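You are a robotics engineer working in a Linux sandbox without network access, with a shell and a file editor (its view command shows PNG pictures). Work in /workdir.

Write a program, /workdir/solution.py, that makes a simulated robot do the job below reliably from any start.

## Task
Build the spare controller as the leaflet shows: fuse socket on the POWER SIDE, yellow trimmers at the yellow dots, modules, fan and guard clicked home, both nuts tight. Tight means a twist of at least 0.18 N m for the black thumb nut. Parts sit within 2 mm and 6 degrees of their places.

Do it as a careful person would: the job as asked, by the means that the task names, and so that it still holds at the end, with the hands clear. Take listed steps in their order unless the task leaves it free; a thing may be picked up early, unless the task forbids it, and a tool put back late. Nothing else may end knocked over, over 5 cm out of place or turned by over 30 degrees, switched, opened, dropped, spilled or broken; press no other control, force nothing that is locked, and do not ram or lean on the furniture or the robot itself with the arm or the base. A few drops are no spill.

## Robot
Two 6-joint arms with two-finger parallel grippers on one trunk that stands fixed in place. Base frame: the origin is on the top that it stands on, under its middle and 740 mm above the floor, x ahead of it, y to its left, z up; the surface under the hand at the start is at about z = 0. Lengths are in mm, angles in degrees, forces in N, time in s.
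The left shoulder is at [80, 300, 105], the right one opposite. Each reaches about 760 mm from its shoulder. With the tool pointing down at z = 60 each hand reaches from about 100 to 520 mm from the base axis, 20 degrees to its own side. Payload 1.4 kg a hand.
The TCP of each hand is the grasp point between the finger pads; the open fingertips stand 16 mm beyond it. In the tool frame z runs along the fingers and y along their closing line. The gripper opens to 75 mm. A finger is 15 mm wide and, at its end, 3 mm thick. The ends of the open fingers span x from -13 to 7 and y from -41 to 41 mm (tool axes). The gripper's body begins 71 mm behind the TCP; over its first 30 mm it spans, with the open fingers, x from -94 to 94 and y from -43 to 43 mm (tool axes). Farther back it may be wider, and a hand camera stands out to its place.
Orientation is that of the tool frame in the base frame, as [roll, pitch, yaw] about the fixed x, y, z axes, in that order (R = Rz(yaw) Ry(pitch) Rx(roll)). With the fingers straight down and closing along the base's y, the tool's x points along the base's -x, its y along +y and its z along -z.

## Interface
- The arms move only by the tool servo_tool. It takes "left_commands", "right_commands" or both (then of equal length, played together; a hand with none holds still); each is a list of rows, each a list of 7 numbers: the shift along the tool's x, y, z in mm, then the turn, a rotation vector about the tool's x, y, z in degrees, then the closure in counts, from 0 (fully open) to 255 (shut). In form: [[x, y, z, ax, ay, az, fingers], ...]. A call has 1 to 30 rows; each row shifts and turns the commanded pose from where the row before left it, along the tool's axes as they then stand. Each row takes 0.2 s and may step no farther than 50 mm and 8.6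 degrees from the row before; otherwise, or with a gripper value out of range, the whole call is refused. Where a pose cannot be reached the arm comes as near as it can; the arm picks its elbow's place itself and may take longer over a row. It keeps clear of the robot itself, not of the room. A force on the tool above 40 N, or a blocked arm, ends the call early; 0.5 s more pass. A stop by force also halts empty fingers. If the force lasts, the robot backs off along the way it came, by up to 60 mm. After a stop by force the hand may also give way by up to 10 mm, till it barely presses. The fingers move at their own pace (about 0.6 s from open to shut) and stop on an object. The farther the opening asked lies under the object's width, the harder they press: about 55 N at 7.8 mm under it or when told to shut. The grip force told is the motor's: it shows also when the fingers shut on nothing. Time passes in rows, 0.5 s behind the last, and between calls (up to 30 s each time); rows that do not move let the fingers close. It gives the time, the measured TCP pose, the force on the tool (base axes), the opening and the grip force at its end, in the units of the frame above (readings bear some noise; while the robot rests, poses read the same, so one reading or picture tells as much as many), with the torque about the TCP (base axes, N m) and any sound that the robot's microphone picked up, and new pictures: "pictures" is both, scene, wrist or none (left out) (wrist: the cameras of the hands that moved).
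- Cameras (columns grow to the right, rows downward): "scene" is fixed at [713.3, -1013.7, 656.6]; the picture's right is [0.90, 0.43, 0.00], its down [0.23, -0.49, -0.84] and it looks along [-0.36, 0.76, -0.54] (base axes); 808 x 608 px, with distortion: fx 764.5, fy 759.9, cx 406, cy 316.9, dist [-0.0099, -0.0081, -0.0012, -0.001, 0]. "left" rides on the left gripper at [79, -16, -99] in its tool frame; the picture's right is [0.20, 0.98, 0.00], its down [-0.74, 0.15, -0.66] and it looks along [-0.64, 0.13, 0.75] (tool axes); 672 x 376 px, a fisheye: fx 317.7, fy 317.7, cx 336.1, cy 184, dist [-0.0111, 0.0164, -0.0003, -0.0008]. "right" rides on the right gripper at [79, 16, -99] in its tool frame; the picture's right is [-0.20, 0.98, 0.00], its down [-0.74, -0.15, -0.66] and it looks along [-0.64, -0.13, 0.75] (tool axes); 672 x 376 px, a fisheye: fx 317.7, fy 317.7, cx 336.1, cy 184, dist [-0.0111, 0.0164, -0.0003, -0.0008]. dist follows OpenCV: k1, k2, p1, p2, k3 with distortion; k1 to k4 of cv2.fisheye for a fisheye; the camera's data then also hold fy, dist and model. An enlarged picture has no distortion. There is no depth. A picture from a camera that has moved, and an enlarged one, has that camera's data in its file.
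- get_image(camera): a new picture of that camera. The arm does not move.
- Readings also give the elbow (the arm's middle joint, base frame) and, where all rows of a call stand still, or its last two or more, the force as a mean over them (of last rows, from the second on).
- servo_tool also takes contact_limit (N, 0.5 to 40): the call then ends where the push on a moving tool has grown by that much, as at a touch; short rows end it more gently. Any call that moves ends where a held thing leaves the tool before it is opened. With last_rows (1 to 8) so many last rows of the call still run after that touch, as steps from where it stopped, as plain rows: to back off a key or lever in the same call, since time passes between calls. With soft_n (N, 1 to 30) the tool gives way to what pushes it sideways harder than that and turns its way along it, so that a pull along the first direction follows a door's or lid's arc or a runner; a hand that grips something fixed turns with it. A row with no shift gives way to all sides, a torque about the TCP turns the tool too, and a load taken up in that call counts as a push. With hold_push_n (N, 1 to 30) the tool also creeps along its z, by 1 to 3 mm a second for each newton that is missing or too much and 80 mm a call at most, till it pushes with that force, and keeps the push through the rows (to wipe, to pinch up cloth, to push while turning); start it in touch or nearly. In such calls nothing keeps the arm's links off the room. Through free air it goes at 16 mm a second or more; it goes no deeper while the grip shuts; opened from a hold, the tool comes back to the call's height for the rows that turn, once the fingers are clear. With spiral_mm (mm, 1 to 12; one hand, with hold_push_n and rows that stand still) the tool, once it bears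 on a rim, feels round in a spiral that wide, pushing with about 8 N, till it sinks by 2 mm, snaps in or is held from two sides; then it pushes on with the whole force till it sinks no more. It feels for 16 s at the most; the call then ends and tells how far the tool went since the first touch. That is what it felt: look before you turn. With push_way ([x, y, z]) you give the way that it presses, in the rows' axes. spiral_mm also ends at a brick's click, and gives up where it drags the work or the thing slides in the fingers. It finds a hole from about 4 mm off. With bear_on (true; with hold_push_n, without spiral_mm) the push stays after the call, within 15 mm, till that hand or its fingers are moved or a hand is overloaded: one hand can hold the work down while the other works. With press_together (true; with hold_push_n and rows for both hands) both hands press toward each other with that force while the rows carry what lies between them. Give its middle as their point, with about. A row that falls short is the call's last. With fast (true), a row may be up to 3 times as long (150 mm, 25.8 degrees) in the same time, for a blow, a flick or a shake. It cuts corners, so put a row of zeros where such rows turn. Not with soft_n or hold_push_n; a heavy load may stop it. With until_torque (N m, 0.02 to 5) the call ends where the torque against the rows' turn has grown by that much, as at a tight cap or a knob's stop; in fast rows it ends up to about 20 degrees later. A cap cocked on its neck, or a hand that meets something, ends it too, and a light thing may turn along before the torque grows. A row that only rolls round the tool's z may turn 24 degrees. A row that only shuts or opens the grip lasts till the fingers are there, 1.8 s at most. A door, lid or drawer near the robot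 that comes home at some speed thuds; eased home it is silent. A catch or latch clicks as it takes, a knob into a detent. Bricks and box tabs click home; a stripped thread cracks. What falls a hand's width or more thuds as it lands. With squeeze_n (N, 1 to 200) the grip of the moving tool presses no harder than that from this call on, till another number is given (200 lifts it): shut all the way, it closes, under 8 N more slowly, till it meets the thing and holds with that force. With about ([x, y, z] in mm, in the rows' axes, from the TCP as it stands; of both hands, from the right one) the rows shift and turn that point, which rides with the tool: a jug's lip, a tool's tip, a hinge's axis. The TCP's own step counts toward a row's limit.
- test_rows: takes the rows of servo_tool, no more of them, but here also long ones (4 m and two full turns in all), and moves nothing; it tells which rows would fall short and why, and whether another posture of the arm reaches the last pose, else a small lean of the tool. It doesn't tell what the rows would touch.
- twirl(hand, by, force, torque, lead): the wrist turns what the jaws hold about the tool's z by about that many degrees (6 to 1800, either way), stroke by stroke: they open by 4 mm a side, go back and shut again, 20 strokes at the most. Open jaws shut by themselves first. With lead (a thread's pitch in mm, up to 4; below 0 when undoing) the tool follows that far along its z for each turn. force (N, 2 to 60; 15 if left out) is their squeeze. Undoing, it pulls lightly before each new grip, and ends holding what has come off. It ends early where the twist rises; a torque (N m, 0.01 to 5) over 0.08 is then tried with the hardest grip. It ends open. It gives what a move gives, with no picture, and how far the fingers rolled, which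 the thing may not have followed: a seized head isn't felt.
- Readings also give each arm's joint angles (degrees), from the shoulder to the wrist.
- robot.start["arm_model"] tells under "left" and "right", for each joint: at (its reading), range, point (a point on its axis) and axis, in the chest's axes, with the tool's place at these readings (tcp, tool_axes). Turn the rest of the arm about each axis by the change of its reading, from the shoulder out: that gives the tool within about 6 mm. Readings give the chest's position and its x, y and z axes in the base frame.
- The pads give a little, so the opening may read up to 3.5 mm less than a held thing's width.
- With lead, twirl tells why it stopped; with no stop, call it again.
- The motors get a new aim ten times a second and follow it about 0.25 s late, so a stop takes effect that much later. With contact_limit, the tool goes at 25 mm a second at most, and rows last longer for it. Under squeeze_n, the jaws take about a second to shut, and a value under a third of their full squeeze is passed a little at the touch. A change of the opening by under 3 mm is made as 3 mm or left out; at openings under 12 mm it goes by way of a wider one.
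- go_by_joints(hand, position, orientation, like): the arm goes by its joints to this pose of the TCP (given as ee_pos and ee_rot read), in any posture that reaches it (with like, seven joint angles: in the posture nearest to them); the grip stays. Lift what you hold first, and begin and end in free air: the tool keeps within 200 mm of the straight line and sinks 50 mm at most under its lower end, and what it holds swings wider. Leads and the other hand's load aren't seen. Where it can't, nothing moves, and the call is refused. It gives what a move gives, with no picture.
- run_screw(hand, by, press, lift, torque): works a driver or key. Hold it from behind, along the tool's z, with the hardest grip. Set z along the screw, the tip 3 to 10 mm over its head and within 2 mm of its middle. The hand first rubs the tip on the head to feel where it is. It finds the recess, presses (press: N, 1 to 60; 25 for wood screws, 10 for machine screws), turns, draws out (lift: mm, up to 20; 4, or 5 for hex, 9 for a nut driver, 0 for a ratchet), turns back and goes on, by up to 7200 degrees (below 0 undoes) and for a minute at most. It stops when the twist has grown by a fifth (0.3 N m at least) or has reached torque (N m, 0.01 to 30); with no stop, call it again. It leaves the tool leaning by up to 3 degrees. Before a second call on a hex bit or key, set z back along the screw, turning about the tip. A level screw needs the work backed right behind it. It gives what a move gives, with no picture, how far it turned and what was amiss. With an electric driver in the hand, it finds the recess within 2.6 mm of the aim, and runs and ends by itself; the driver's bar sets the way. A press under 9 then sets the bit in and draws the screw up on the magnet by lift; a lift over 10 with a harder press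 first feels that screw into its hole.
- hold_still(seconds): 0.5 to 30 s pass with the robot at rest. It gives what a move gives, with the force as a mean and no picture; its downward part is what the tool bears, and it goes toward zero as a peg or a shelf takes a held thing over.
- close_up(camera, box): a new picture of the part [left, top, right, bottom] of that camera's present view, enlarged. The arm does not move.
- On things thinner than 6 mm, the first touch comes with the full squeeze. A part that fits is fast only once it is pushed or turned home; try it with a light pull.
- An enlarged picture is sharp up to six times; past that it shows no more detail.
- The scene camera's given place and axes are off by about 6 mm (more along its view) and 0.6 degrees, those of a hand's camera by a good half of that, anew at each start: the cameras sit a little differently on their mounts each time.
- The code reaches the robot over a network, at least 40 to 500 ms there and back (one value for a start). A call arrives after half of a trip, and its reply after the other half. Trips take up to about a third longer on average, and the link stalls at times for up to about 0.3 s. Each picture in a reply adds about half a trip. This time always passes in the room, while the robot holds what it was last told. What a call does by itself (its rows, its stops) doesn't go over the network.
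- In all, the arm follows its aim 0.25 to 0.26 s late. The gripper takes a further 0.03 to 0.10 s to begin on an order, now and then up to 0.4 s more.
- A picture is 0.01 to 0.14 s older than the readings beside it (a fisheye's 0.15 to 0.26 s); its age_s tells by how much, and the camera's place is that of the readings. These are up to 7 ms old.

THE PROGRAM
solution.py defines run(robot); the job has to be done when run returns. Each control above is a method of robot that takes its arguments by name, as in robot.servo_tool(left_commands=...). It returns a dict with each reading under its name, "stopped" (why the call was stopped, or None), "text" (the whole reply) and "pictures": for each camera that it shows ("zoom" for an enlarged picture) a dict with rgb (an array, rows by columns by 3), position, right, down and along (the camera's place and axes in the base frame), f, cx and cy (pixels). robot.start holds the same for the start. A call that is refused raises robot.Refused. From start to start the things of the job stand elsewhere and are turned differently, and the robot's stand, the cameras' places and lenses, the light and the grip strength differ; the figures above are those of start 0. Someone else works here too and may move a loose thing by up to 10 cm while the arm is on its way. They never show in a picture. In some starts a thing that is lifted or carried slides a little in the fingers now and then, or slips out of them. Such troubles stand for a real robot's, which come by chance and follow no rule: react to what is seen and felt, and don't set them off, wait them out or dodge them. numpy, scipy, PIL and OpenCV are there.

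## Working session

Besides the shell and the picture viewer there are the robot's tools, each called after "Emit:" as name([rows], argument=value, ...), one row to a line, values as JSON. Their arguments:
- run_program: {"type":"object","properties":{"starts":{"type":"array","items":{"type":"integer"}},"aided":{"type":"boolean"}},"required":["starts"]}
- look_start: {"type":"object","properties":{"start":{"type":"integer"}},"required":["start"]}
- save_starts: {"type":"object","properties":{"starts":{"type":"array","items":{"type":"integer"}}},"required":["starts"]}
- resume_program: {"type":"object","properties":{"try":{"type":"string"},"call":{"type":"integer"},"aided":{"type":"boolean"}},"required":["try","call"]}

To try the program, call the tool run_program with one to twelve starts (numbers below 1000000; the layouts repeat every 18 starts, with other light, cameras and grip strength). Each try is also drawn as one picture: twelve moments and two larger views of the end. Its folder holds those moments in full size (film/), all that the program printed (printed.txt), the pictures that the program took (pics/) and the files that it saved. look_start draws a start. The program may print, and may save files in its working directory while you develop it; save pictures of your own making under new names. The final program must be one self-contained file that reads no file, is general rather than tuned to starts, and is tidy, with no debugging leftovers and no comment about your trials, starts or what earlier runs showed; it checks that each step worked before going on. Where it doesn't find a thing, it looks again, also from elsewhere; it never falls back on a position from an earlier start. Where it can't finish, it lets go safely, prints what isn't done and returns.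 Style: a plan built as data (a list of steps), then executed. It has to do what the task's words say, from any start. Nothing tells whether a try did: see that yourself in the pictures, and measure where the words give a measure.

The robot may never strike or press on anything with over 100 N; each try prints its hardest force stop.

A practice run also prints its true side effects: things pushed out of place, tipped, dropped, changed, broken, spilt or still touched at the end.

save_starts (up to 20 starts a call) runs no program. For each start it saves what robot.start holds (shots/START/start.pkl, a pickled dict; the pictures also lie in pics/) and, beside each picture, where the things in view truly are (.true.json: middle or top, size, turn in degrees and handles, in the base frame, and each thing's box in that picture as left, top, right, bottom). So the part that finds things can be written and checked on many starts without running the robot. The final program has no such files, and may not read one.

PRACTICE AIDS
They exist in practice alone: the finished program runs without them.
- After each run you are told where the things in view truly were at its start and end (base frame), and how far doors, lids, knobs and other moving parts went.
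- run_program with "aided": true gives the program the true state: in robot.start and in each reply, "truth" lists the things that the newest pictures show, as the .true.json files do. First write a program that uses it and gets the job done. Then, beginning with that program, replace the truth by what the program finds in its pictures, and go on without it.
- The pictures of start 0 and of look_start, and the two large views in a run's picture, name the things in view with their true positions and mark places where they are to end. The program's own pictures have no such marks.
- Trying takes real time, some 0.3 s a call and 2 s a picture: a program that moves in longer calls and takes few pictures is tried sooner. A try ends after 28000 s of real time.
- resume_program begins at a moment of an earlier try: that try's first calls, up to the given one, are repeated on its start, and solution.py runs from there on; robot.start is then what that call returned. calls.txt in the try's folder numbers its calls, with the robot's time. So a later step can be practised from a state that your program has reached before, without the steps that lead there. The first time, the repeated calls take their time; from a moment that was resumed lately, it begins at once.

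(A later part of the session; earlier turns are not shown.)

```bash
cd /workdir; cat src/d_view.py
```

```text
# ---------------------------------------------------------------- pictures

def tones(rgb):
    """Log brightness, redness and blueness."""
    logs = np.log(np.asarray(rgb, np.float32) + 10)
    return np.stack([logs.mean(-1), logs[..., 0] - logs[..., 1], logs[..., 2] - logs[..., 1]], -1)


def grey_tone(rgb):
    """The tone of a grey as bright as the bench, which is the one large brown thing in view."""
    tone = tones(rgb[::4, ::4]).reshape(-1, 3)
    brown = (abs(tone[:, 1] - 0.23) < 0.13) & (abs(tone[:, 2] + 0.3) < 0.15)
    return np.median(tone[brown], 0) + (0, -0.21, 0.25) if brown.mean() > 0.05 else None


def likeness(tone, paint):
    """From 0 to 1, how well tones go with a paint, or each with its own paint."""
    hue, spread, pale, deep, dark, bright = np.moveaxis(np.float32(list(PAINTS.values()))[paint], -1, 0)
    light, red, blue = np.moveaxis(tone, -1, 0)
    cosine, sine = np.cos(np.radians(hue)), np.sin(np.radians(hue))
    along, across = red * cosine + blue * sine, blue * cosine - red * sine
    nearest = np.clip(along, pale, deep)
    miss = (across / (0.035 + np.radians(spread) * abs(nearest))) ** 2 + ((along - nearest) / 0.05) ** 2
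    return (1 + (miss + ((light - np.clip(light, dark, bright)) / 0.15) ** 2) / 6) ** -2


def bench_light(rgb, grey):
    """For every eighth pixel: its brightness over the grey's, and whether it has the bench's hue."""
    tone = tones(rgb[::8, ::8]) - grey
    return tone[..., 0], likeness(tone * (0.2, 1, 1), PAINT["bench"]) > 0.8


def exposed(rgb, grey):
    """A camera's grey at the exposure of this picture, as far as the bench in it tells."""
    light, bench = bench_light(rgb, grey)
    return grey + (np.median(light[bench]) if bench.mean() > 0.1 else 0, 0, 0)


def evenly_lit(rgb, grey):
    """A wide picture without the slow changes of the light on the bench."""
    light, bench = np.float32(bench_light(rgb, grey))
    light = cv2.GaussianBlur(bench * light, (0, 0), 9) / (cv2.GaussianBlur(bench, (0, 0), 9) + 0.02)
    return rgb * cv2.resize(np.exp(-light), rgb.shape[1::-1])[..., None]


def camera_pose(picture):
    frame = pose(picture["position"])
    frame[:3, :3] = Rotation.from_matrix(
        np.c_[picture["right"], picture["down"], picture["along"]]).as_matrix()
    return frame


def lens_matrix(picture, zoom=1.0):
    focal, cx, cy = (picture[name] * zoom for name in ("f", "cx", "cy"))
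    return np.array([[focal, 0, cx - 0.5], [0, focal, cy - 0.5], [0, 0, 1]])


def scene_view(robot, zoom=2.5):
    """The scene camera's whole view, pieced together from enlarged tiles."""
    scene = robot.get_image(camera="scene")["pictures"]["scene"]
    size = np.array(scene["rgb"].shape[1::-1])
    tile, whole = (size * 0.36).astype(int), np.zeros((*(size[::-1] * zoom).astype(int), 3), np.uint8)
    for corner in itertools.product(*np.linspace(0, size - tile, 3).astype(int).T):
        part = robot.close_up(camera="scene", box=np.r_[corner, corner + tile].tolist())["pictures"]["zoom"]
        gain = np.median(scene["rgb"][corner[1]:, corner[0]:][:tile[1], :tile[0]]) / np.median(part["rgb"])
        turn = (inv(camera_pose(scene)) @ camera_pose(part))[:3, :3]
        cv2.warpPerspective(cv2.convertScaleAbs(part["rgb"], alpha=gain),
                            lens_matrix(scene, zoom) @ turn @ inv(lens_matrix(part)), whole.shape[1::-1],
                            whole, cv2.INTER_LINEAR, cv2.BORDER_TRANSPARENT)
    grey = grey_tone(scene["rgb"])
    picture = {name: scene[name] * zoom for name in ("f", "cx", "cy")}
    return View(dict(picture, rgb=evenly_lit(whole, grey)), camera_pose(scene), grey)


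def scene_detail(robot, scene, point, radius):
    """An enlarged picture from the scene camera of what lies within a radius of a point."""
    seen, size = carry(inv(camera_pose(scene)), point), np.array(scene["rgb"].shape[1::-1])
    half = int(scene["f"] * radius / seen[2])
    middle = np.clip((scene["cx"], scene["cy"]) + scene["f"] * seen[:2] / seen[2], half, size - half).astype(int)
    part = robot.close_up(camera="scene", box=np.r_[middle - half, middle + half].tolist())["pictures"]["zoom"]
    return View(part, camera_pose(part), exposed(part["rgb"], grey_tone(scene["rgb"])))


def lookup(image, pixels):
    """Interpolated values of an image at an array of pixel places."""
    flat = np.float32(pixels).reshape(len(pixels), -1, 2)
    values = cv2.remap(image, flat, None, cv2.INTER_LINEAR, borderMode=cv2.BORDER_REPLICATE)
    return values.reshape(pixels.shape[:-1] + image.shape[2:])


def paint_over(image, points, value, margin):
    """Fills the hull of these points, and a margin round it."""
    hull = np.int32(np.round(cv2.convexHull(np.float32(points)) * 16))
    cv2.fillConvexPoly(image, hull, float(value), shift=4)
    if margin >= 0.5:
        cv2.polylines(image, [hull], True, float(value), int(round(2 * margin)), shift=4)


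def best_step(rates, worth, gaps, merits, strengths, reach, prior, expected):
    """Slides a model's edges onto those found near them, from many starts at once, and keeps the best."""
    worth = worth * 60 / len(worth)
    scatter = np.linalg.cholesky(inv(rates.T @ rates / len(rates) * 30 / reach ** 2 + prior))
    products = (rates[:, :, None] * rates[:, None]).reshape(-1, 36)
    random, step = np.random.default_rng(0), np.zeros(6)
    for starts, width in ((80, 1.0), (40, 0.6)) if reach > 4 else ((1, 0.0),):
        steps = step + width * (random.normal(size=(starts, 6)) @ scatter.T) * np.linspace(0, 1.5, starts)[:, None]
        for tolerance in np.maximum(np.array([0.4, 0.25, 0.16, 0.12, 0.1, 0.1]) * reach * (0.4 + 0.6 * width), 0.75):
            misses = gaps - (steps @ rates.T)[..., None]
            nearness = 1 / (1 + (misses / tolerance) ** 2)
            choice = (merits * nearness).argmax(2)[..., None]
            gap, miss, near, merit, strength = (
                np.take_along_axis(np.broadcast_to(table, misses.shape), choice, 2)[..., 0]
                for table in (gaps, misses, nearness, merits, strengths))
            trust = worth * strength * near ** 2 / tolerance ** 2
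            hessians = (trust @ products).reshape(-1, 6, 6) + prior
            steps = np.linalg.solve(hessians, (trust * gap @ rates + prior @ expected)[..., None])[..., 0]
        best = ((merit * strength) ** 0.5 * near @ worth - ((steps - expected) @ prior * (steps - expected)).sum(1) / 2).argmax()
        step = steps[best]
    return step, hessians[best], miss[best], strength[best]


@dataclass
class Fit:
    """A shape's pose in a view, with the shares of its edges and paints that bear it out."""
    pose: np.ndarray
    edges: float = 0.0
    paints: float = 0.0
    shown: float = 0.0
    spread: np.ndarray = None

    @property
    def score(self):
        return self.edges * self.paints


class View:
    """An enlarged picture, free of distortion, and the pose of its camera."""

    def __init__(self, picture, camera, grey):
        self.rgb = np.float32(picture["rgb"])
        self.lens = lens_matrix(picture)
        self.focal, self.centre = self.lens[0, 0], self.lens[:2, 2]
        self.size = np.array(self.rgb.shape[1::-1])
        self.camera, self.grey, self.blurs = camera, np.float32(grey), {}
        self.arms, self.blockers = [], []       # the shapes and poses of the arms, and of all that hides things

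    @property
    def eye(self):
        return self.camera[:3, 3]

    def blurred(self, width):
        width = round(float(width), 1)
        if width not in self.blurs:
            self.blurs[width] = cv2.GaussianBlur(self.rgb, (0, 0), width)
        return self.blurs[width]

    def tones_at(self, pixels, blur=0.8):
        return tones(lookup(self.blurred(blur), pixels)) - self.grey

    def project(self, points):
        seen = carry(inv(self.camera), points)
        return self.centre + self.focal * seen[..., :2] / np.maximum(seen[..., 2:], 1)

    def rays(self, pixels):
        rays = np.c_[(pixels - self.centre) / self.focal, np.ones(len(pixels))]
        return rays / norm(rays, axis=1)[:, None] @ self.camera[:3, :3].T

    def on_level(self, pixels, height):
        rays = self.rays(np.atleast_2d(pixels))
        return self.eye + rays * ((height - self.eye[2]) / np.minimum(rays[:, 2:], -1e-3))

    def scale(self, point):
        """Pixels to a millimetre at a point."""
        return self.focal / max(carry(inv(self.camera), point)[2], 1)

    def inside(self, pixels, margin=0):
        return ((pixels >= margin) & (pixels <= self.size - 1 - margin)).all(-1)

    def cast(self, shape, frame, pixels):
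        return shape.cast(carry(inv(frame), self.eye), self.rays(pixels) @ frame[:3, :3])

    def hidden(self, pixels, depth):
        """Where a known thing stands nearer than these depths."""
        covered = np.zeros(len(pixels), bool)
        for shape, frame in self.blockers:
            covered |= self.cast(shape, frame, pixels)[0] < depth
        return covered

    def outline(self, shape, frame, samples):
        """Samples of the edges that show: edge, share along it, normal, and the paint each side."""
        eye = carry(inv(frame), self.eye)
        normals = shape.normals[shape.sides]
        facing = (normals * (eye - shape.edges[:, :1])).sum(2) > 0
        sharp = (normals[:, 0] * normals[:, 1]).sum(1) < 0.6
        ends = self.project(carry(frame, shape.edges.reshape(-1, 3))).reshape(-1, 2, 2)
        lengths = norm(ends[:, 1] - ends[:, 0], axis=1)
        lengths *= (facing[:, 0] != facing[:, 1]) | (facing.all(1) & sharp)
        lengths = np.where(lengths > 1.5, np.minimum(lengths, self.size.max()), 0)
        marks = np.arange(0.5, samples) * lengths.sum() / samples
        edge = np.minimum(np.searchsorted(lengths.cumsum(), marks), len(lengths) - 1)
        share = 1 - (lengths.cumsum()[edge] - marks) / (lengths[edge] + 1e-9)
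        share = np.clip(share, 0.06, 0.94)
        points = shape.edges[edge, 0] + share[:, None] * np.diff(shape.edges[edge], axis=1)[:, 0]
        pixels, depth = self.project(carry(frame, points)), norm(points - eye, axis=1)
        along = (ends[edge, 1] - ends[edge, 0]) / (lengths[edge, None] + 1e-9)
        across = along[:, ::-1] * (1, -1)
        depths, faces = zip(*(self.cast(shape, frame, pixels + side * across) for side in (-0.3, 0.3)))
        slack = 0.25 + 2.5 / self.scale(carry(frame, shape.middle))
        shows = abs(np.minimum(*depths) - depth) < slack
        beside = [self.cast(shape, frame, pixels + side * across) for side in (-2.0, 2.0)]
        paints = np.array([np.where(face < 0, ANY, shape.paints[face]) for _, face in beside]).T
        bend = (shape.normals[faces[0]] * shape.normals[faces[1]]).sum(1)
        step = abs(np.minimum(depths[0], 1e5) - np.minimum(depths[1], 1e5))
        shows &= (paints[:, 0] != paints[:, 1]) | (bend < 0.6) | (step > 2 * slack)
        clear = shows & self.inside(pixels, 3)
        for side in (-3.0, 3.0):
            clear[clear] = ~self.hidden((pixels + side * across)[clear], depth[clear])
        return edge[clear], share[clear], across[clear], paints[clear], clear.sum() / max(shows.sum(), 1)

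    def find_edges(self, pixels, across, paints, reach):
        """Along each normal: how far off the likeliest edges lie, their merits and their strengths."""
        stride = max(1.0, round(reach / 14))
        steps = np.arange(-np.ceil(reach / stride) - 3, np.ceil(reach / stride) + 4) * stride
        lines = pixels[:, None] + steps[:, None] * across[:, None]
        along = 1.5 * stride * across[:, None, ::-1] * (1, -1)
        image = self.blurred(0.7 * stride)
        colours = sum(lookup(image, lines + side * along) for side in (-1, 0, 1)) / 3
        slope = norm(colours[:, 2:] - colours[:, :-2], axis=2) / (colours[:, 1:-1].mean(2) + 40)
        strength = slope[:, 2:-2]
        peak = (strength >= slope[:, 1:-3]) & (strength > slope[:, 3:-1]) & (strength > 0.03)
        tone = tones(colours) - self.grey
        merit = peak * strength / (strength + 0.12)
        differ = paints[:, :1] != paints[:, 1:]
        for side, (own, far) in enumerate(((tone[:, 1:-5], tone[:, 5:-1]), (tone[:, 5:-1], tone[:, 1:-5]))):
            paint = paints[:, side, None]
            good, other = likeness(own, paint), likeness(far, paint)
            merit *= np.where(differ & (paint != ANY), (0.2 + 0.8 * good) * (1 - 0.7 * other), 1)
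        rows = np.arange(len(pixels))[:, None]
        best = np.argsort(-merit * np.exp(-0.5 * (steps[3:-3] / reach) ** 2), 1)[:, :4]
        before, at, after = (slope[rows, best + k] for k in (1, 2, 3))
        fine = np.clip(0.5 * (before - after) / np.minimum(before - 2 * at + after, -1e-6), -0.5, 0.5)
        return steps[3 + best] + fine * stride, merit[rows, best], (merit[rows, best] > 0) * at / (at + 0.12)

    def refine(self, shape, guess, spread, reach, samples=900, axes=np.eye(4)):
        """Fits the shape's edges, within reach (mm) of a guess with this spread (mm, degrees)."""
        pivot = pose(shape.middle)
        axes = np.kron(np.eye(2), axes[:3, :3])
        prior = axes / np.repeat(spread, 6 // len(spread)) ** 2 @ axes.T
        frame, scale = guess, self.scale(carry(guess, shape.middle))
        reach = float(np.clip(reach * scale, 3, 48))
        for reach in [reach] + [r for r in (28, 14, 7) if r < reach] + [3]:
            edge, share, across, paints, shown = self.outline(shape, frame, samples if reach < 4 else min(samples, 350))
            if len(edge) < 15:
                return Fit(guess)
            points = carry(frame, shape.edge_points(edge, share, carry(inv(frame), self.eye)))
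            pixels = self.project(points)
            levers = np.c_[across * self.focal, ((self.centre - pixels) * across).sum(1)] @ self.camera[:3, :3].T
            levers /= carry(inv(self.camera), points)[:, 2:]
            rates = np.c_[levers, np.radians(np.cross(points - carry(frame, shape.middle), levers))]
            worth = np.where(paints[:, 0] != paints[:, 1], 1.0, 0.3)
            step, hessian, miss, strength = best_step(
                rates, worth, *self.find_edges(pixels, across, paints, reach), reach,
                prior, offset(frame @ pivot, guess @ pivot))
            frame = nudged(frame @ pivot, step) @ inv(pivot)
        beyond = pixels + max(3, 1.2 * scale) * across * np.where(paints[:, :1] == ANY, -1, 1)
        spill = likeness(self.tones_at(beyond), paints.min(1)) * ((paints == ANY).sum(1) == 1)
        edges = (abs(miss) < max(1.2, 0.25 * scale)) * np.minimum(strength / 0.45, 1) * (1 - 0.8 * spill)
        return Fit(frame, np.average(edges, weights=worth), self.agreement(shape, frame), shown, inv(hessian))

    def agreement(self, shape, frame):
        """How well the shape's paints show where this pose puts them."""
        corners = self.project(carry(frame, shape.corners))
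        low, high = np.clip([corners.min(0), corners.max(0)], 0, self.size - 1)
        pixels = np.stack(np.meshgrid(*np.linspace(low, high, 44).T), -1).reshape(-1, 2)
        depth, face = self.cast(shape, frame, pixels)
        shows = (face >= 0) & (shape.paints[face] != ANY)
        shows[shows] = ~self.hidden(pixels[shows], depth[shows])
        if shows.sum() < 10:
            return 0.0
        paints = shape.paints[face[shows]]
        good = np.minimum(1.5 * likeness(self.tones_at(pixels[shows]), paints), 1)
        return np.average(good, weights=np.bincount(paints)[paints] ** -0.5)

    def search(self, shape, guesses, reach, cells=26):
        """Slides the shape's painted image over the picture; gives the shifted guesses, best first."""
        middle = carry(guesses[0], shape.middle)
        cell = 2 * shape.radius * self.scale(middle) / cells
        half, slide = cells // 2 + 3, int(np.ceil(reach * self.scale(middle) / cell))
        steps = np.arange(-half - slide, half + slide + 1) * cell
        field_ = self.project(middle) + np.stack(np.meshgrid(steps, steps), -1)
        tone = self.tones_at(field_, max(0.5, 0.25 * cell))
        flat = field_.reshape(-1, 2)
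        known = self.inside(flat) & ~self.hidden(flat, norm(middle - self.eye) - shape.radius / 3)
        known = known.reshape(tone.shape[:2])
        paints = np.setdiff1d(shape.paints, ANY)
        maps = {paint: np.float32(known * (np.minimum(1.5 * likeness(tone, paint), 1) - 0.4))
                for paint in paints}
        own = np.max([maps[paint] for paint in paints], 0)
        window = field_[slide:len(steps) - slide, slide:len(steps) - slide] - self.project(middle)
        results = []
        for guess in guesses:
            anchor = carry(guess, shape.middle)
            face = self.cast(shape, guess, window.reshape(-1, 2) + self.project(anchor))[1]
            drawn = np.where(face < 0, -1, shape.paints[face]).reshape(window.shape[:2])
            halo = np.float32(cv2.dilate(np.uint8(drawn >= 0), np.ones((5, 5))) & (drawn < 0))
            score = -0.4 * cv2.matchTemplate(own, halo / max(halo.sum(), 1), cv2.TM_CCORR)
            areas = {paint: (drawn == paint).sum() for paint in paints}
            total = sum(area ** 0.5 for area in areas.values())
            for paint, area in areas.items():
                if area:
                    mask = np.float32((drawn == paint) / area ** 0.5 / total)
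                    score += cv2.matchTemplate(maps[paint], mask, cv2.TM_CCORR)
            row, column = np.unravel_index(score.argmax(), score.shape)
            spot = self.on_level(field_[row + half, column + half], anchor[2])[0]
            results.append((score[row, column], moved(guess, spot - anchor)))
        return sorted(results, key=lambda result: -result[0])

    def locate(self, kind, guesses, reach, spread, keep=8, apart=20):
        """The best fit of a part that lies within reach of one of these guesses."""
        starts = []
        for score, start in self.search(kind.shape, guesses, reach):
            if score > 0.1 and len(starts) < keep and all(kind.apart(start, other) > apart for other in starts):
                starts.append(start)
        fits = [self.refine(kind.shape, start, spread, 1.5 + kind.shape.radius / 10, 300) for start in starts]
        best = max(fits, key=lambda fit: fit.score, default=Fit(guesses[0]))
        return self.refine(kind.shape, best.pose, spread, 1 + kind.shape.radius / 30) if fits else best

    def covered(self, paints=None, margin=3.0):
        """The pixels that known things take up, or those of their solids that have these paints."""
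        mask = np.zeros(self.rgb.shape[:2], np.uint8)
        for shape, frame in self.blockers:
            for solid in shape.solids:
                corners = carry(frame, np.r_[solid.foot, solid.top])
                depth = carry(inv(self.camera), corners)[:, 2] - 40
                if (paints is None or solid.paint in paints) and depth.max() > 0:
                    cuts = [a + (b - a) * s / (s - t) for a, s in zip(corners[depth > 0], depth[depth > 0])
                            for b, t in zip(corners[depth < 0], depth[depth < 0])]
                    pixels = self.project(np.array([*corners[depth > 0], *cuts]))
                    paint_over(mask, pixels, 1, min(margin * self.focal / (depth.max() + 40), 40))
        return mask > 0

    @cached_property
    def tone(self):
        return tones(self.blurred(0.8)) - self.grey

    @cached_property
    def bench(self):
        return likeness(self.tone, PAINT["bench"])

    def seeds(self, kind):
        """The pixels at the middle of such patches of the kind's paint as no known thing explains."""
        alike = "other", kind.key, {"green": "board", "white": "metal"}.get(kind.key)
        mask = likeness(self.tone, PAINT[kind.key]) > np.maximum(self.bench, 0.5)
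        mask = np.uint8(mask & ~self.covered(alike))
        mask = cv2.morphologyEx(mask, cv2.MORPH_CLOSE, np.ones((7, 7)))
        _, _, boxes, middles = cv2.connectedComponentsWithStats(mask)
        sizes = [area / (self.scale(point) * kind.shape.radius) ** 2
                 for area, point in zip(boxes[:, 4], self.on_level(middles, 0))]
        return [middles[i] for i in np.argsort(sizes)[::-1] if i and 0.025 < sizes[i] < 6]
```

```bash
cd /workdir; cat src/e_arm.py src/f_bench.py src/g_calibration.py
```

```text
# ---------------------------------------------------------------- arms

# Joints: turn, shoulder, elbow, wrist pitch, wrist side, roll; the axis of each and the link before it.
AXES = (2, 1, 1, 1, 0, 2)
LINKS = ((0, 0, 0), (20, 0, 105), (0, 0, 264), (-60, 0, 245), (0, 0, 74), (0, 0, 0))
TOOL = pose((44, 0, 166.3))
# The left arm's ranges; turned farther inward, it would meet the robot's pole.
LOWEST, HIGHEST = np.array([-91, -86, 23, -86, -86, -117.0]), np.array([140, 116, 172, 87, 86, 117.0])
SAG = np.array([0, 0.15, 0.08, 0, 0, 0])
FRICTION = np.array([0.17, 0.65, 0.38, 0.22, 0.27, 0.25])
FULL_OPENING = 75.0
FOLDED, PARKED = np.array([0, -20, 60, 85, 0, 0.0]), np.array([135, 0, 55, 85, 0, 0.0])
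FINGER_TIP = np.array([0.55, 0, 16])
# Sections of a finger: z, then its span in x and, from the opening outward, in y.
FINGER = ((16, -4.7, 5.8, 0.06, 2.8), (-11, -31.8, 6.1, 0.6, 7.4), (-26, -50, 6.6, 1.6, 13.2),
          (-46, -93, 7.2, 2.9, 23), (-66, -93, 8, 3, 31))


def turning(axis, angles):
    """A stack of turns about one of the three axes."""
    frames = np.tile(np.eye(4), np.shape(angles) + (1, 1))
    i, j = (axis + 1) % 3, (axis + 2) % 3
    frames[..., i, i] = frames[..., j, j] = np.cos(np.radians(angles))
    frames[..., j, i] = np.sin(np.radians(angles))
    frames[..., i, j] = -frames[..., j, i]
    return frames


def fingers(opening):
    solids = []
    for side in both(1):
        rings = [box((x0, x1), sorted((side * (opening / 2 + y0), side * (opening / 2 + y1))), (z, z), "black").top
                 for z, x0, x1, y0, y1 in FINGER]
        solids += [Solid(foot, top, "black") for top, foot in zip(rings, rings[1:])]
    return solids


def hand_body(side):
    """Plate, motor and camera, in the tool frame."""
    camera = box(span(11.5), span(15, -16 * side), span(11.5), "other")
    return [box((-94, 8), span(43), (-85, -58), "other"), box((-92, -72), span(15), (-102, -80), "other"),
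            rod(-44, 0, 33, (-200, -80), "other", 8), box((-15, 85), span(12, -8 * side), (-118, -103), "other"),
            shifted(pose((89, 0, -101), (0, 45, 0)), camera)]


ARM_LINKS = [Shape(solids) for solids in (
    [rod(0, 0, 48, (0, 140), "other", 8)], [box(span(40), span(42), (-40, 300), "other")],
    [box((-92, 40), span(44), (-40, 70), "other"), box((-92, -28), span(34), (0, 280), "other")],
    [box((-48, 40), span(44), (-40, 110), "other")], [box(span(42), span(38), (-36, 60), "other")])]
STAND = Shape([
    rod(0, 0, 54, (0, 45), "other"), rod(0, 0, 42, (0, 140), "other", 8),
    shifted(pose((0, 0, 90), (0, -17, 0)), rod(0, 0, 28, (0, 480), "other", 8)),
    box((-200, -75), span(80), (520, 630), "other"),
    *[box(span(37, 60), span(101, y), (0, 3), "other") for y in both(300)]])


class Trouble(Exception):
    """An action did not go as planned."""


class Link:
    """Passes calls on to the robot, and notes whether it hears a part click home."""

    def __init__(self, robot):
        self.robot, self.start, self.clicked = robot, robot.start, False

    def __getattr__(self, control):
        def call(**arguments):
            try:
                reply = getattr(self.robot, control)(**arguments)
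            except self.robot.Refused as refusal:
                raise Trouble(f"{control} was refused: {refusal}") from refusal
            self.clicked |= bool(re.search("heard:.*(snap|click)", reply["text"]))
            return reply
        return call


class Arm:
    """One arm. Its joints and poses are the true ones, as far as its trim is known."""

    def __init__(self, robot, name):
        self.robot, self.name, self.side = robot, name, 1 if name == "left" else -1
        self.foot = np.array([60.0, 300.0 * self.side, 0.0])
        self.reply, self.lens = robot.start, robot.start["pictures"][name]
        self.trim = np.zeros(6)
        self.mount = self.given_mount = inv(self.read_pose) @ camera_pose(self.lens)
        self.grey = grey_tone(self.lens["rgb"])
        self.parked = PARKED * (self.side, 1, 1, 1, 1, 1)
        self.command, self.closure, self.calibrated = None, 0, False
        self.held, self.hold = None, None       # the thing in the hand, and its pose in the tool frame

    def frames(self, joints):
        """The frames of the six links and the tool, for joints or a stack of them."""
        frames = [pose(self.foot)]
        for axis, link, angles in zip(AXES, LINKS, np.moveaxis(joints, -1, 0)):
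            frames.append(frames[-1] @ pose(link) @ turning(axis, angles))
        return frames[1:] + [frames[-1] @ TOOL]

    def tool_at(self, joints):
        return self.frames(joints)[-1]

    def solve(self, tools):
        """The joints for a tool pose or a stack of them; not numbers where the arm is too short."""
        wrist = (tools @ inv(TOOL))[..., :3, 3] - self.foot - 105 * UP
        turn = np.degrees(np.arctan2(wrist[..., 1], wrist[..., 0]))
        tools = turning(2, -turn) @ tools
        side = -np.degrees(np.arcsin(np.clip(tools[..., 1, 2], -1, 1)))
        pitch = np.arctan2(tools[..., 0, 2], tools[..., 2, 2]) % (2 * np.pi)
        out = norm(wrist[..., :2], axis=-1) - 20 - 74 * np.sin(pitch)
        up = wrist[..., 2] - 74 * np.cos(pitch)
        upper, fore = 264, np.hypot(60, 245)
        cosine = (out ** 2 + up ** 2 - upper ** 2 - fore ** 2) / (2 * upper * fore)
        bend = np.arccos(np.where(abs(cosine) < 0.985, cosine, np.nan))
        shoulder = np.degrees(np.arctan2(out, up) - np.arctan2(fore * np.sin(bend), upper + fore * cosine))
        elbow, pitch = np.degrees(bend + np.arctan2(60, 245)), np.degrees(pitch)
        rolled = turning(0, -side) @ turning(1, -pitch) @ tools
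        roll = np.degrees(np.arctan2(rolled[..., 1, 0], rolled[..., 0, 0]))
        return np.stack([turn, shoulder, elbow, pitch - shoulder - elbow, side, roll], -1)

    def leeway(self, joints):
        """How far the nearest joint is from its end, or the wrist from the arm's axis; below 0 if out of reach."""
        joints = (joints - self.trim) * (self.side, 1, 1, 1, 1, 1)
        leans = np.radians(np.cumsum(joints[..., 1:4], -1))
        out = 20 + np.sin(leans) @ (264, 245, 74) - 60 * np.cos(leans[..., 1])
        return np.nan_to_num(np.minimum(np.minimum(joints - LOWEST, HIGHEST - joints).min(-1), out / 3 - 17), nan=-99)

    def bodies(self, joints):
        """The shapes that make up the arm, with their poses."""
        frames = self.frames(joints)
        return [*zip(ARM_LINKS, frames), (Shape(hand_body(self.side) + fingers(self.opening)), frames[-1])]

    def above(self, tool, height):
        """Joints so far above a tool pose."""
        return self.rise(self.solve(tool), height)[-1]

    def rise(self, joints, height):
        """Joints on a way up from these: straight up where the arm can, else by the shoulder or the elbow."""
        path, steps = [joints], int(np.ceil(height / 8))
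        for _ in range(steps):
            last, frames = path[-1], self.frames(path[-1])
            options = [self.solve(moved(frames[-1], height / steps * UP))]
            for joint in (1, 2):
                lever = carry(inv(frames[0]), frames[-1][:3, 3])[0] - carry(inv(frames[0]), frames[joint][:3, 3])[0]
                options.append(last - np.eye(6)[joint] * np.degrees(height / steps / max(lever, 70)))
            least = min(1, self.leeway(last)) - 1e-6
            path.append(next((each for each in options if self.leeway(each) > least and abs(each - last).max() < 7), last))
        return path

    def read(self, name):
        return self.reply[f"{self.name}_{name}"]

    @property
    def read_pose(self):
        frame = pose(self.read("ee_pos"))
        frame[:3, :3] = Rotation.from_euler("xyz", self.read("ee_rot"), degrees=True).as_matrix()
        return frame

    @property
    def read_joints(self):
        return self.solve(self.read_pose)

    @property
    def joints(self):
        return self.read_joints + self.trim

    @property
    def tool(self):
        return self.tool_at(self.joints)

    @property
    def opening(self):
        return self.read("gripper_width")

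    def rolled(self, tool):
        """How far the hand has turned on from a tool pose, about its z."""
        roll = self.joints[5] - self.solve(tool)[5]
        return roll + heading((inv(tool @ spin(z=roll)) @ self.tool)[:3, 0])

    def relax(self):
        """Sets the command to where the arm is, which ends any push."""
        self.command = self.read_joints
        self.reply = self.robot.go_by_joints(hand=self.name, position=self.read("ee_pos"),
                                             orientation=self.read("ee_rot"), like=self.read("joint angles"))

    def send(self, steps, **options):
        rows = [[*map(float, step), self.closure] for step in steps]
        self.reply = self.robot.servo_tool(**{f"{self.name}_commands": rows}, **options)
        ended = bool(self.reply["stopped"]) or "out of reach" in self.reply["text"]
        if ended or "hold_push_n" in options:
            self.command = None
        return not ended

    def lead(self, command, way):
        """What to add to a command, so that joints that go this way overcome their friction."""
        lag = command - self.read_joints + SAG
        moving = np.sign(way) * np.maximum(np.sign(way) * lag, 0.85 * FRICTION)
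        share = np.clip(abs(way) / 0.08 - 0.5, 0, 1)
        return share * np.clip(moving, -1.3 * FRICTION, 1.3 * FRICTION) + (1 - share) * lag - SAG

    def follow(self, path, stride=45.0, **options):
        """Goes through these joints by rows no longer than the stride; False if the call ended early."""
        if not np.isfinite(path).all():
            raise Trouble(f"the {self.name} arm is too short")
        if self.command is None:
            self.relax()
        path = [self.read_joints] + [joints - self.trim for joints in path]
        commands = [joints + self.lead(self.command, joints - last) for last, joints in zip(path, path[1:])]
        rows = []
        for command in commands:
            for count in itertools.count(1):
                tools = self.tool_at(np.linspace(self.command, command, count + 1))
                steps = np.array([np.r_[step[:3, 3], turn_of(step)] for step in inv(tools[:-1]) @ tools[1:]])
                if norm(steps[:, :3], axis=1).max() <= stride and norm(steps[:, 3:], axis=1).max() <= 8.4:
                    break
            rows += list(steps)
            self.command = command
        return all(self.send(rows[first:first + 30], **options) for first in range(0, len(rows), 30))

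    def settle(self, joints, within=0.5, tries=3):
        """Creeps up on these joints until the tool is within so many mm of where they put it."""
        for _ in range(tries):
            miss = offset(self.tool, self.tool_at(joints))
            if norm(miss[:3]) < within and norm(miss[3:]) < within:
                return
            if not self.follow([joints], stride=max(norm(miss[:3]) / 2, 3)):
                raise Trouble("the hand met something")

    def bear_down(self, force, shift=(0, 0, 0), **options):
        """Pushes straight down with a force, and meanwhile goes by a shift in the base's axes."""
        axes = self.tool[:3, :3]
        self.send([np.r_[np.divide(shift, 8) @ axes, 0, 0, 0]] * 8,
                  hold_push_n=force, push_way=(-UP @ axes).tolist(), **options)

    def open_to(self, opening, now=True):
        self.closure = int(np.clip(round(255 * (1 - opening / FULL_OPENING)), 0, 255))
        if now:
            self.send([np.zeros(6)])

    def view(self, point, radius):
        """An enlarged picture from the hand's camera of what lies within a radius of a point."""
        seen = carry(inv(self.tool @ self.mount), point)
        angle = np.arctan2(norm(seen[:2]), seen[2])
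        bent = angle * np.polyval([*self.lens["dist"][::-1], 1], angle ** 2)
        middle = (self.lens["cx"], self.lens["cy"]) + self.lens["f"] * bent * seen[:2] / (norm(seen[:2]) + 1e-9)
        size = np.array(self.lens["rgb"].shape[1::-1])
        half = np.clip(self.lens["f"] * np.arctan(radius / norm(seen)), 45, (250, size[1] / 2)).astype(int)
        middle = np.clip(middle, half, size - half).astype(int)
        frame = np.r_[middle - half, middle + half].tolist()
        picture = self.robot.close_up(camera=self.name, box=frame)["pictures"]["zoom"]
        camera = self.tool @ self.mount @ inv(self.read_pose @ self.given_mount) @ camera_pose(picture)
        return View(picture, camera, exposed(picture["rgb"], self.grey))

    def find_mount(self):
        """Corrects the place of the hand's camera by where it sees the fingertips."""
        view, tool = self.view(self.tool[:3, 3], 60), self.tool
        view.size[1] = min(view.size[1], view.project(carry(tool, [(6, 45, -30), (6, -45, -30)]))[:, 1].min())
        shape = Shape(fingers(self.opening))
        starts = [tool @ pose(shift) for shift in np.r_[np.zeros((1, 3)), 4 * np.eye(3), -4 * np.eye(3)]]
        first = max((view.refine(shape, start, (4, 0.3), 5, 300) for start in starts), key=lambda fit: fit.score)
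        fit = view.refine(shape, placed(tool, first.pose[:3, 3]), (2.5, 0.3), 1.5)
        DEV("mount", view, [(shape, fit)], offset(np.eye(4), inv(tool) @ fit.pose))
        if fit.score > 0.4:
            self.mount = inv(fit.pose) @ tool @ self.mount
        return fit.score > 0.4


# ---------------------------------------------------------------- the bench

MAP_CORNER, MAP_SIZE = np.array([-500, -1000]), (1500, 2000)
CLUTTER_HEIGHT = 22
GOOD_FIT = 0.42


@dataclass(eq=False)
class Thing:
    kind: Kind
    pose: np.ndarray
    error: float = 4.0      # how far off its pose may be
    seated: bool = False

    @property
    def middle(self):
        return carry(self.pose, self.kind.shape.middle)

    @property
    def foot(self):
        return carry(self.pose, self.kind.shape.corners)[:, 2].min()

    def spans(self, point):
        """Whether a point lies over or under it."""
        return (abs(carry(inv(self.pose), point))[:2] < self.kind.shape.bounds[0, 1, :2]).all()


def on_map(grid, points):
    cells = np.clip(np.round(points[..., :2] - MAP_CORNER).astype(int), 0, np.array(MAP_SIZE) - 1)
    return grid[cells[..., 1], cells[..., 0]]


def nearest(kind, frame, reference):
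    """Of the poses in which a part looks the same, the one nearest to a reference."""
    return min((frame @ turn for turn in kind.turns), key=lambda each: norm(turn_of(inv(reference) @ each)))


def levelled(view, kind, fit):
    """The fit of a part that rests level, if that does about as well."""
    for rest, turn in itertools.product([*kind.rests, *kind.fallen], kind.turns):
        up = (fit.pose @ turn)[:3, :3] @ rest[2, :3]
        if angle_between(up, UP) < 6 and kind.shape.radius < 45:
            middle = carry(fit.pose, kind.shape.middle)
            guess = pose(middle) @ aligning(up, UP) @ pose(-middle) @ fit.pose
            level = view.refine(kind.shape, guess, (5, 5, 3, 0.5, 0.5, 5), 1)
            return level if level.score > fit.score - 0.06 else fit
    return fit


class Bench:
    """What is known of the things on the bench, and of the room that they leave."""

    def __init__(self, arms):
        self.arms, self.things = arms, []
        self.seen, self.bare = np.zeros((2, *MAP_SIZE[::-1]), bool)

    def all(self, name):
        return [thing for thing in self.things if thing.kind.name == name]

    def one(self, name):
        return self.all(name)[0]

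    def lacks(self, name):
        return KINDS[name].count - len(self.all(name))

    def loose(self, name=None):
        held = [arm.held for arm in self.arms]
        return [thing for thing in (self.all(name) if name else self.things)
                if thing.kind.pinches and not thing.seated and thing not in held]

    def fixtures(self):
        return [(STAND, np.eye(4))] + [(BACKDROP, leaflet.pose) for leaflet in self.all("leaflet")]

    def veil(self, view, *but):
        """Tells a view what may hide things in it."""
        things = [(thing.kind.shape, thing.pose) for thing in self.things if thing not in but]
        view.blockers = self.fixtures() + things + view.arms

    def level(self, point, *but):
        """The height at which a thing would lie at this point."""
        return max([thing.pose[2, 3] + thing.kind.floor for thing in self.things
                    if thing.kind.floor and thing not in but and thing.spans(point)], default=0.0)

    def put(self, thing, frame):
        """Notes where a loose thing was seen. Its height is known better than the cameras tell it."""
        thing.pose = frame
        gap = thing.foot - (self.level(thing.middle, thing) if thing.kind.shape.radius < 45 else 0)
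        if abs(gap) < 14 and thing.kind.name != "board":
            thing.pose = moved(frame, -gap * UP)

    def heights(self, arm, *but):
        """A map of the heights that this arm's hand has to clear."""
        others = [body for other in self.arms for body in other.bodies(other.parked)[:1 if other is arm else None]]
        bodies = [(shape, frame, 8.0) for shape, frame in self.fixtures() + others]
        bodies += [(thing.kind.shape, thing.pose, thing.error) for thing in self.things
                   if thing not in (*but, arm.held) and thing.kind.name != "leaflet"]
        solids = [(carry(frame, np.r_[solid.foot, solid.top]), margin)
                  for shape, frame, margin in bodies for solid in shape.solids]
        grid = np.float32(self.seen & ~self.bare) * CLUTTER_HEIGHT
        layer = np.zeros_like(grid)
        for corners, margin in sorted(solids, key=lambda solid: solid[0][:, 2].max()):
            paint_over(layer, corners[:, :2] - MAP_CORNER, corners[:, 2].max(), margin)
        return np.maximum(grid, layer)

    def chart(self, view):
        """Notes where the view shows bare bench, and where something unknown."""
        self.veil(view)
        ground = inv(view.camera) @ pose((*MAP_CORNER, 4))
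        seen, bare = (cv2.warpPerspective(np.uint8(mask), view.lens @ ground[:3, [0, 1, 3]], MAP_SIZE,
                                          flags=cv2.WARP_INVERSE_MAP | cv2.INTER_NEAREST)
                      for mask in (~view.covered(margin=8), view.bench > 0.5))
        ahead = np.add.outer(ground[2, 1] * np.arange(MAP_SIZE[1]), ground[2, 0] * np.arange(MAP_SIZE[0]))
        seen = (seen > 0) & (ahead + ground[2, 3] > 0)
        odd = cv2.morphologyEx(np.uint8(seen & (bare == 0)), cv2.MORPH_OPEN, np.ones((7, 7)))
        self.seen |= seen
        self.bare[seen] = odd[seen] == 0

    def taken(self, thing):
        """Whether a thing of about this size is known in its place already."""
        radius = thing.kind.shape.radius
        return any(norm(other.middle - thing.middle) < (0.9 if other.kind is thing.kind else 0.6) * radius
                   for other in self.things if 0.5 < other.kind.shape.radius / radius < 2)

    def within_station(self, point):
        bases = self.all("base")
        return not bases or norm(point[:2] - bases[0].middle[:2]) < 560

    def sightings(self, view, kind, close):
        """Fits of a kind of part to the unexplained patches of its paint, the best first."""
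        radius, fits = kind.shape.radius, []
        give = 1 if radius < 30 or kind.name in ("base", "board") else 0.3 if close else 0.03
        spread = (radius / 2, radius / 2, 4 if close else give * (1.5 + radius / 25), 3 * give, 3 * give, 15)
        for pixel in view.seeds(kind)[:12]:
            level = self.level(view.on_level(pixel, 12)[0]) if radius < 45 else 0
            point = view.on_level(pixel, level + 10)[0]
            if not self.within_station(point):
                continue
            attitudes = kind.attitudes(15 if radius < 45 else 7.5)
            fit = view.locate(kind, [kind.resting(each, point, level) for each in attitudes], 0.8 * radius, spread)
            if close and fit.score < 0.65 and fit.paints > 0.3 and (kind.lying or kind.name == "board"):
                leans = [spin(z=way) @ spin(x=25 if kind.lying else 8) @ spin(z=-way) for way in range(0, 360, 60)]
                guesses = [kind.resting(lean @ each, point, level) for lean in leans for each in attitudes]
                fit = max(fit, view.locate(kind, guesses, 0.8 * radius, (10, 10, 4, 12, 12, 15), keep=10),
                          key=lambda each: each.score)
            fits.append(levelled(view, kind, fit) if close else fit)
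        return sorted(fits, key=lambda fit: -fit.score * fit.shown ** 0.5)

    def spot(self, view, name, close=False):
        """Adds such things of a kind as are lacking and show in the view."""
        kind = KINDS[name]
        if not self.lacks(name):
            return
        self.veil(view)
        for fit in self.sightings(view, kind, close):
            thing = Thing(kind, fit.pose, 1.5 if close else 5.0)
            self.put(thing, fit.pose)
            if fit.score * fit.shown ** 0.5 > GOOD_FIT and fit.shown > 0.5 and self.lacks(name) and not self.taken(thing):
                self.things.append(thing)
                DEV("spot " + name, view, [(kind.shape, fit)], np.r_[thing.middle, fit.pose[2, 3] - thing.pose[2, 3]], quiet=True)

    def spot_leaflet(self, view):
        """The leaflet leans somewhere along a long side of the base."""
        self.veil(view)
        base = self.one("base")
        level = pose(base.middle * (1, 1, 0), (0, 0, heading(base.pose[:3, 0])))
        guesses = [level @ turn @ pose((x, y, 0)) for turn in base.kind.turns
                   for x in (-50, 0, 50) for y in range(160, 320, 30)]
        fit = max((view.refine(LEAFLET, guess, (30, 30, 0.1, 0.1, 0.1, 8), 25, 150) for guess in guesses),
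                  key=lambda fit: fit.score * fit.shown ** 0.5)
        if fit.score < 0.2:
            raise Trouble("the leaflet is not to be seen")
        self.things.append(Thing(KINDS["leaflet"], fit.pose))


# ---------------------------------------------------------------- calibration

class Calibration:
    """Finds the arms' trims and the base's place from sightings of the base."""
    SPREAD = np.r_[[1, 1.5, 1.5, 3, 3, 3] * 2, 12, 12, 2]

    def __init__(self, arms, base_pose):
        self.arms, self.sightings = arms, []
        self.prior = self.state = np.r_[np.zeros(12), base_pose[:2, 3], heading(base_pose[:3, 0])]

    @staticmethod
    def base(state):
        return pose((*state[12:14], 0), (0, 0, state[14]))

    def misses(self, state):
        misses = [(state - self.prior) / self.SPREAD]
        for arm, joints, seen, weights in self.sightings:
            frame = arm.tool_at(joints + state[6 * self.arms.index(arm):][:6]) @ seen
            misses.append(weights @ min((offset(frame @ turn, self.base(state)) for turn in KINDS["base"].turns),
                                        key=lambda miss: norm(miss[3:])))
        return np.concatenate(misses)

    def add(self, arm, seen, spread):
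        """Takes in a sighting, trims the arms, and gives the base's pose."""
        slack = np.diag([1.2] * 3 + [0.3] * 3) ** 2
        self.sightings.append((arm, arm.read_joints, inv(arm.tool) @ seen, inv(np.linalg.cholesky(spread + slack))))
        self.state = least_squares(self.misses, self.state, x_scale=self.SPREAD, loss="soft_l1", f_scale=2).x
        for number, each in enumerate(self.arms):
            each.trim = self.state[6 * number:][:6]
        return self.base(self.state)
```

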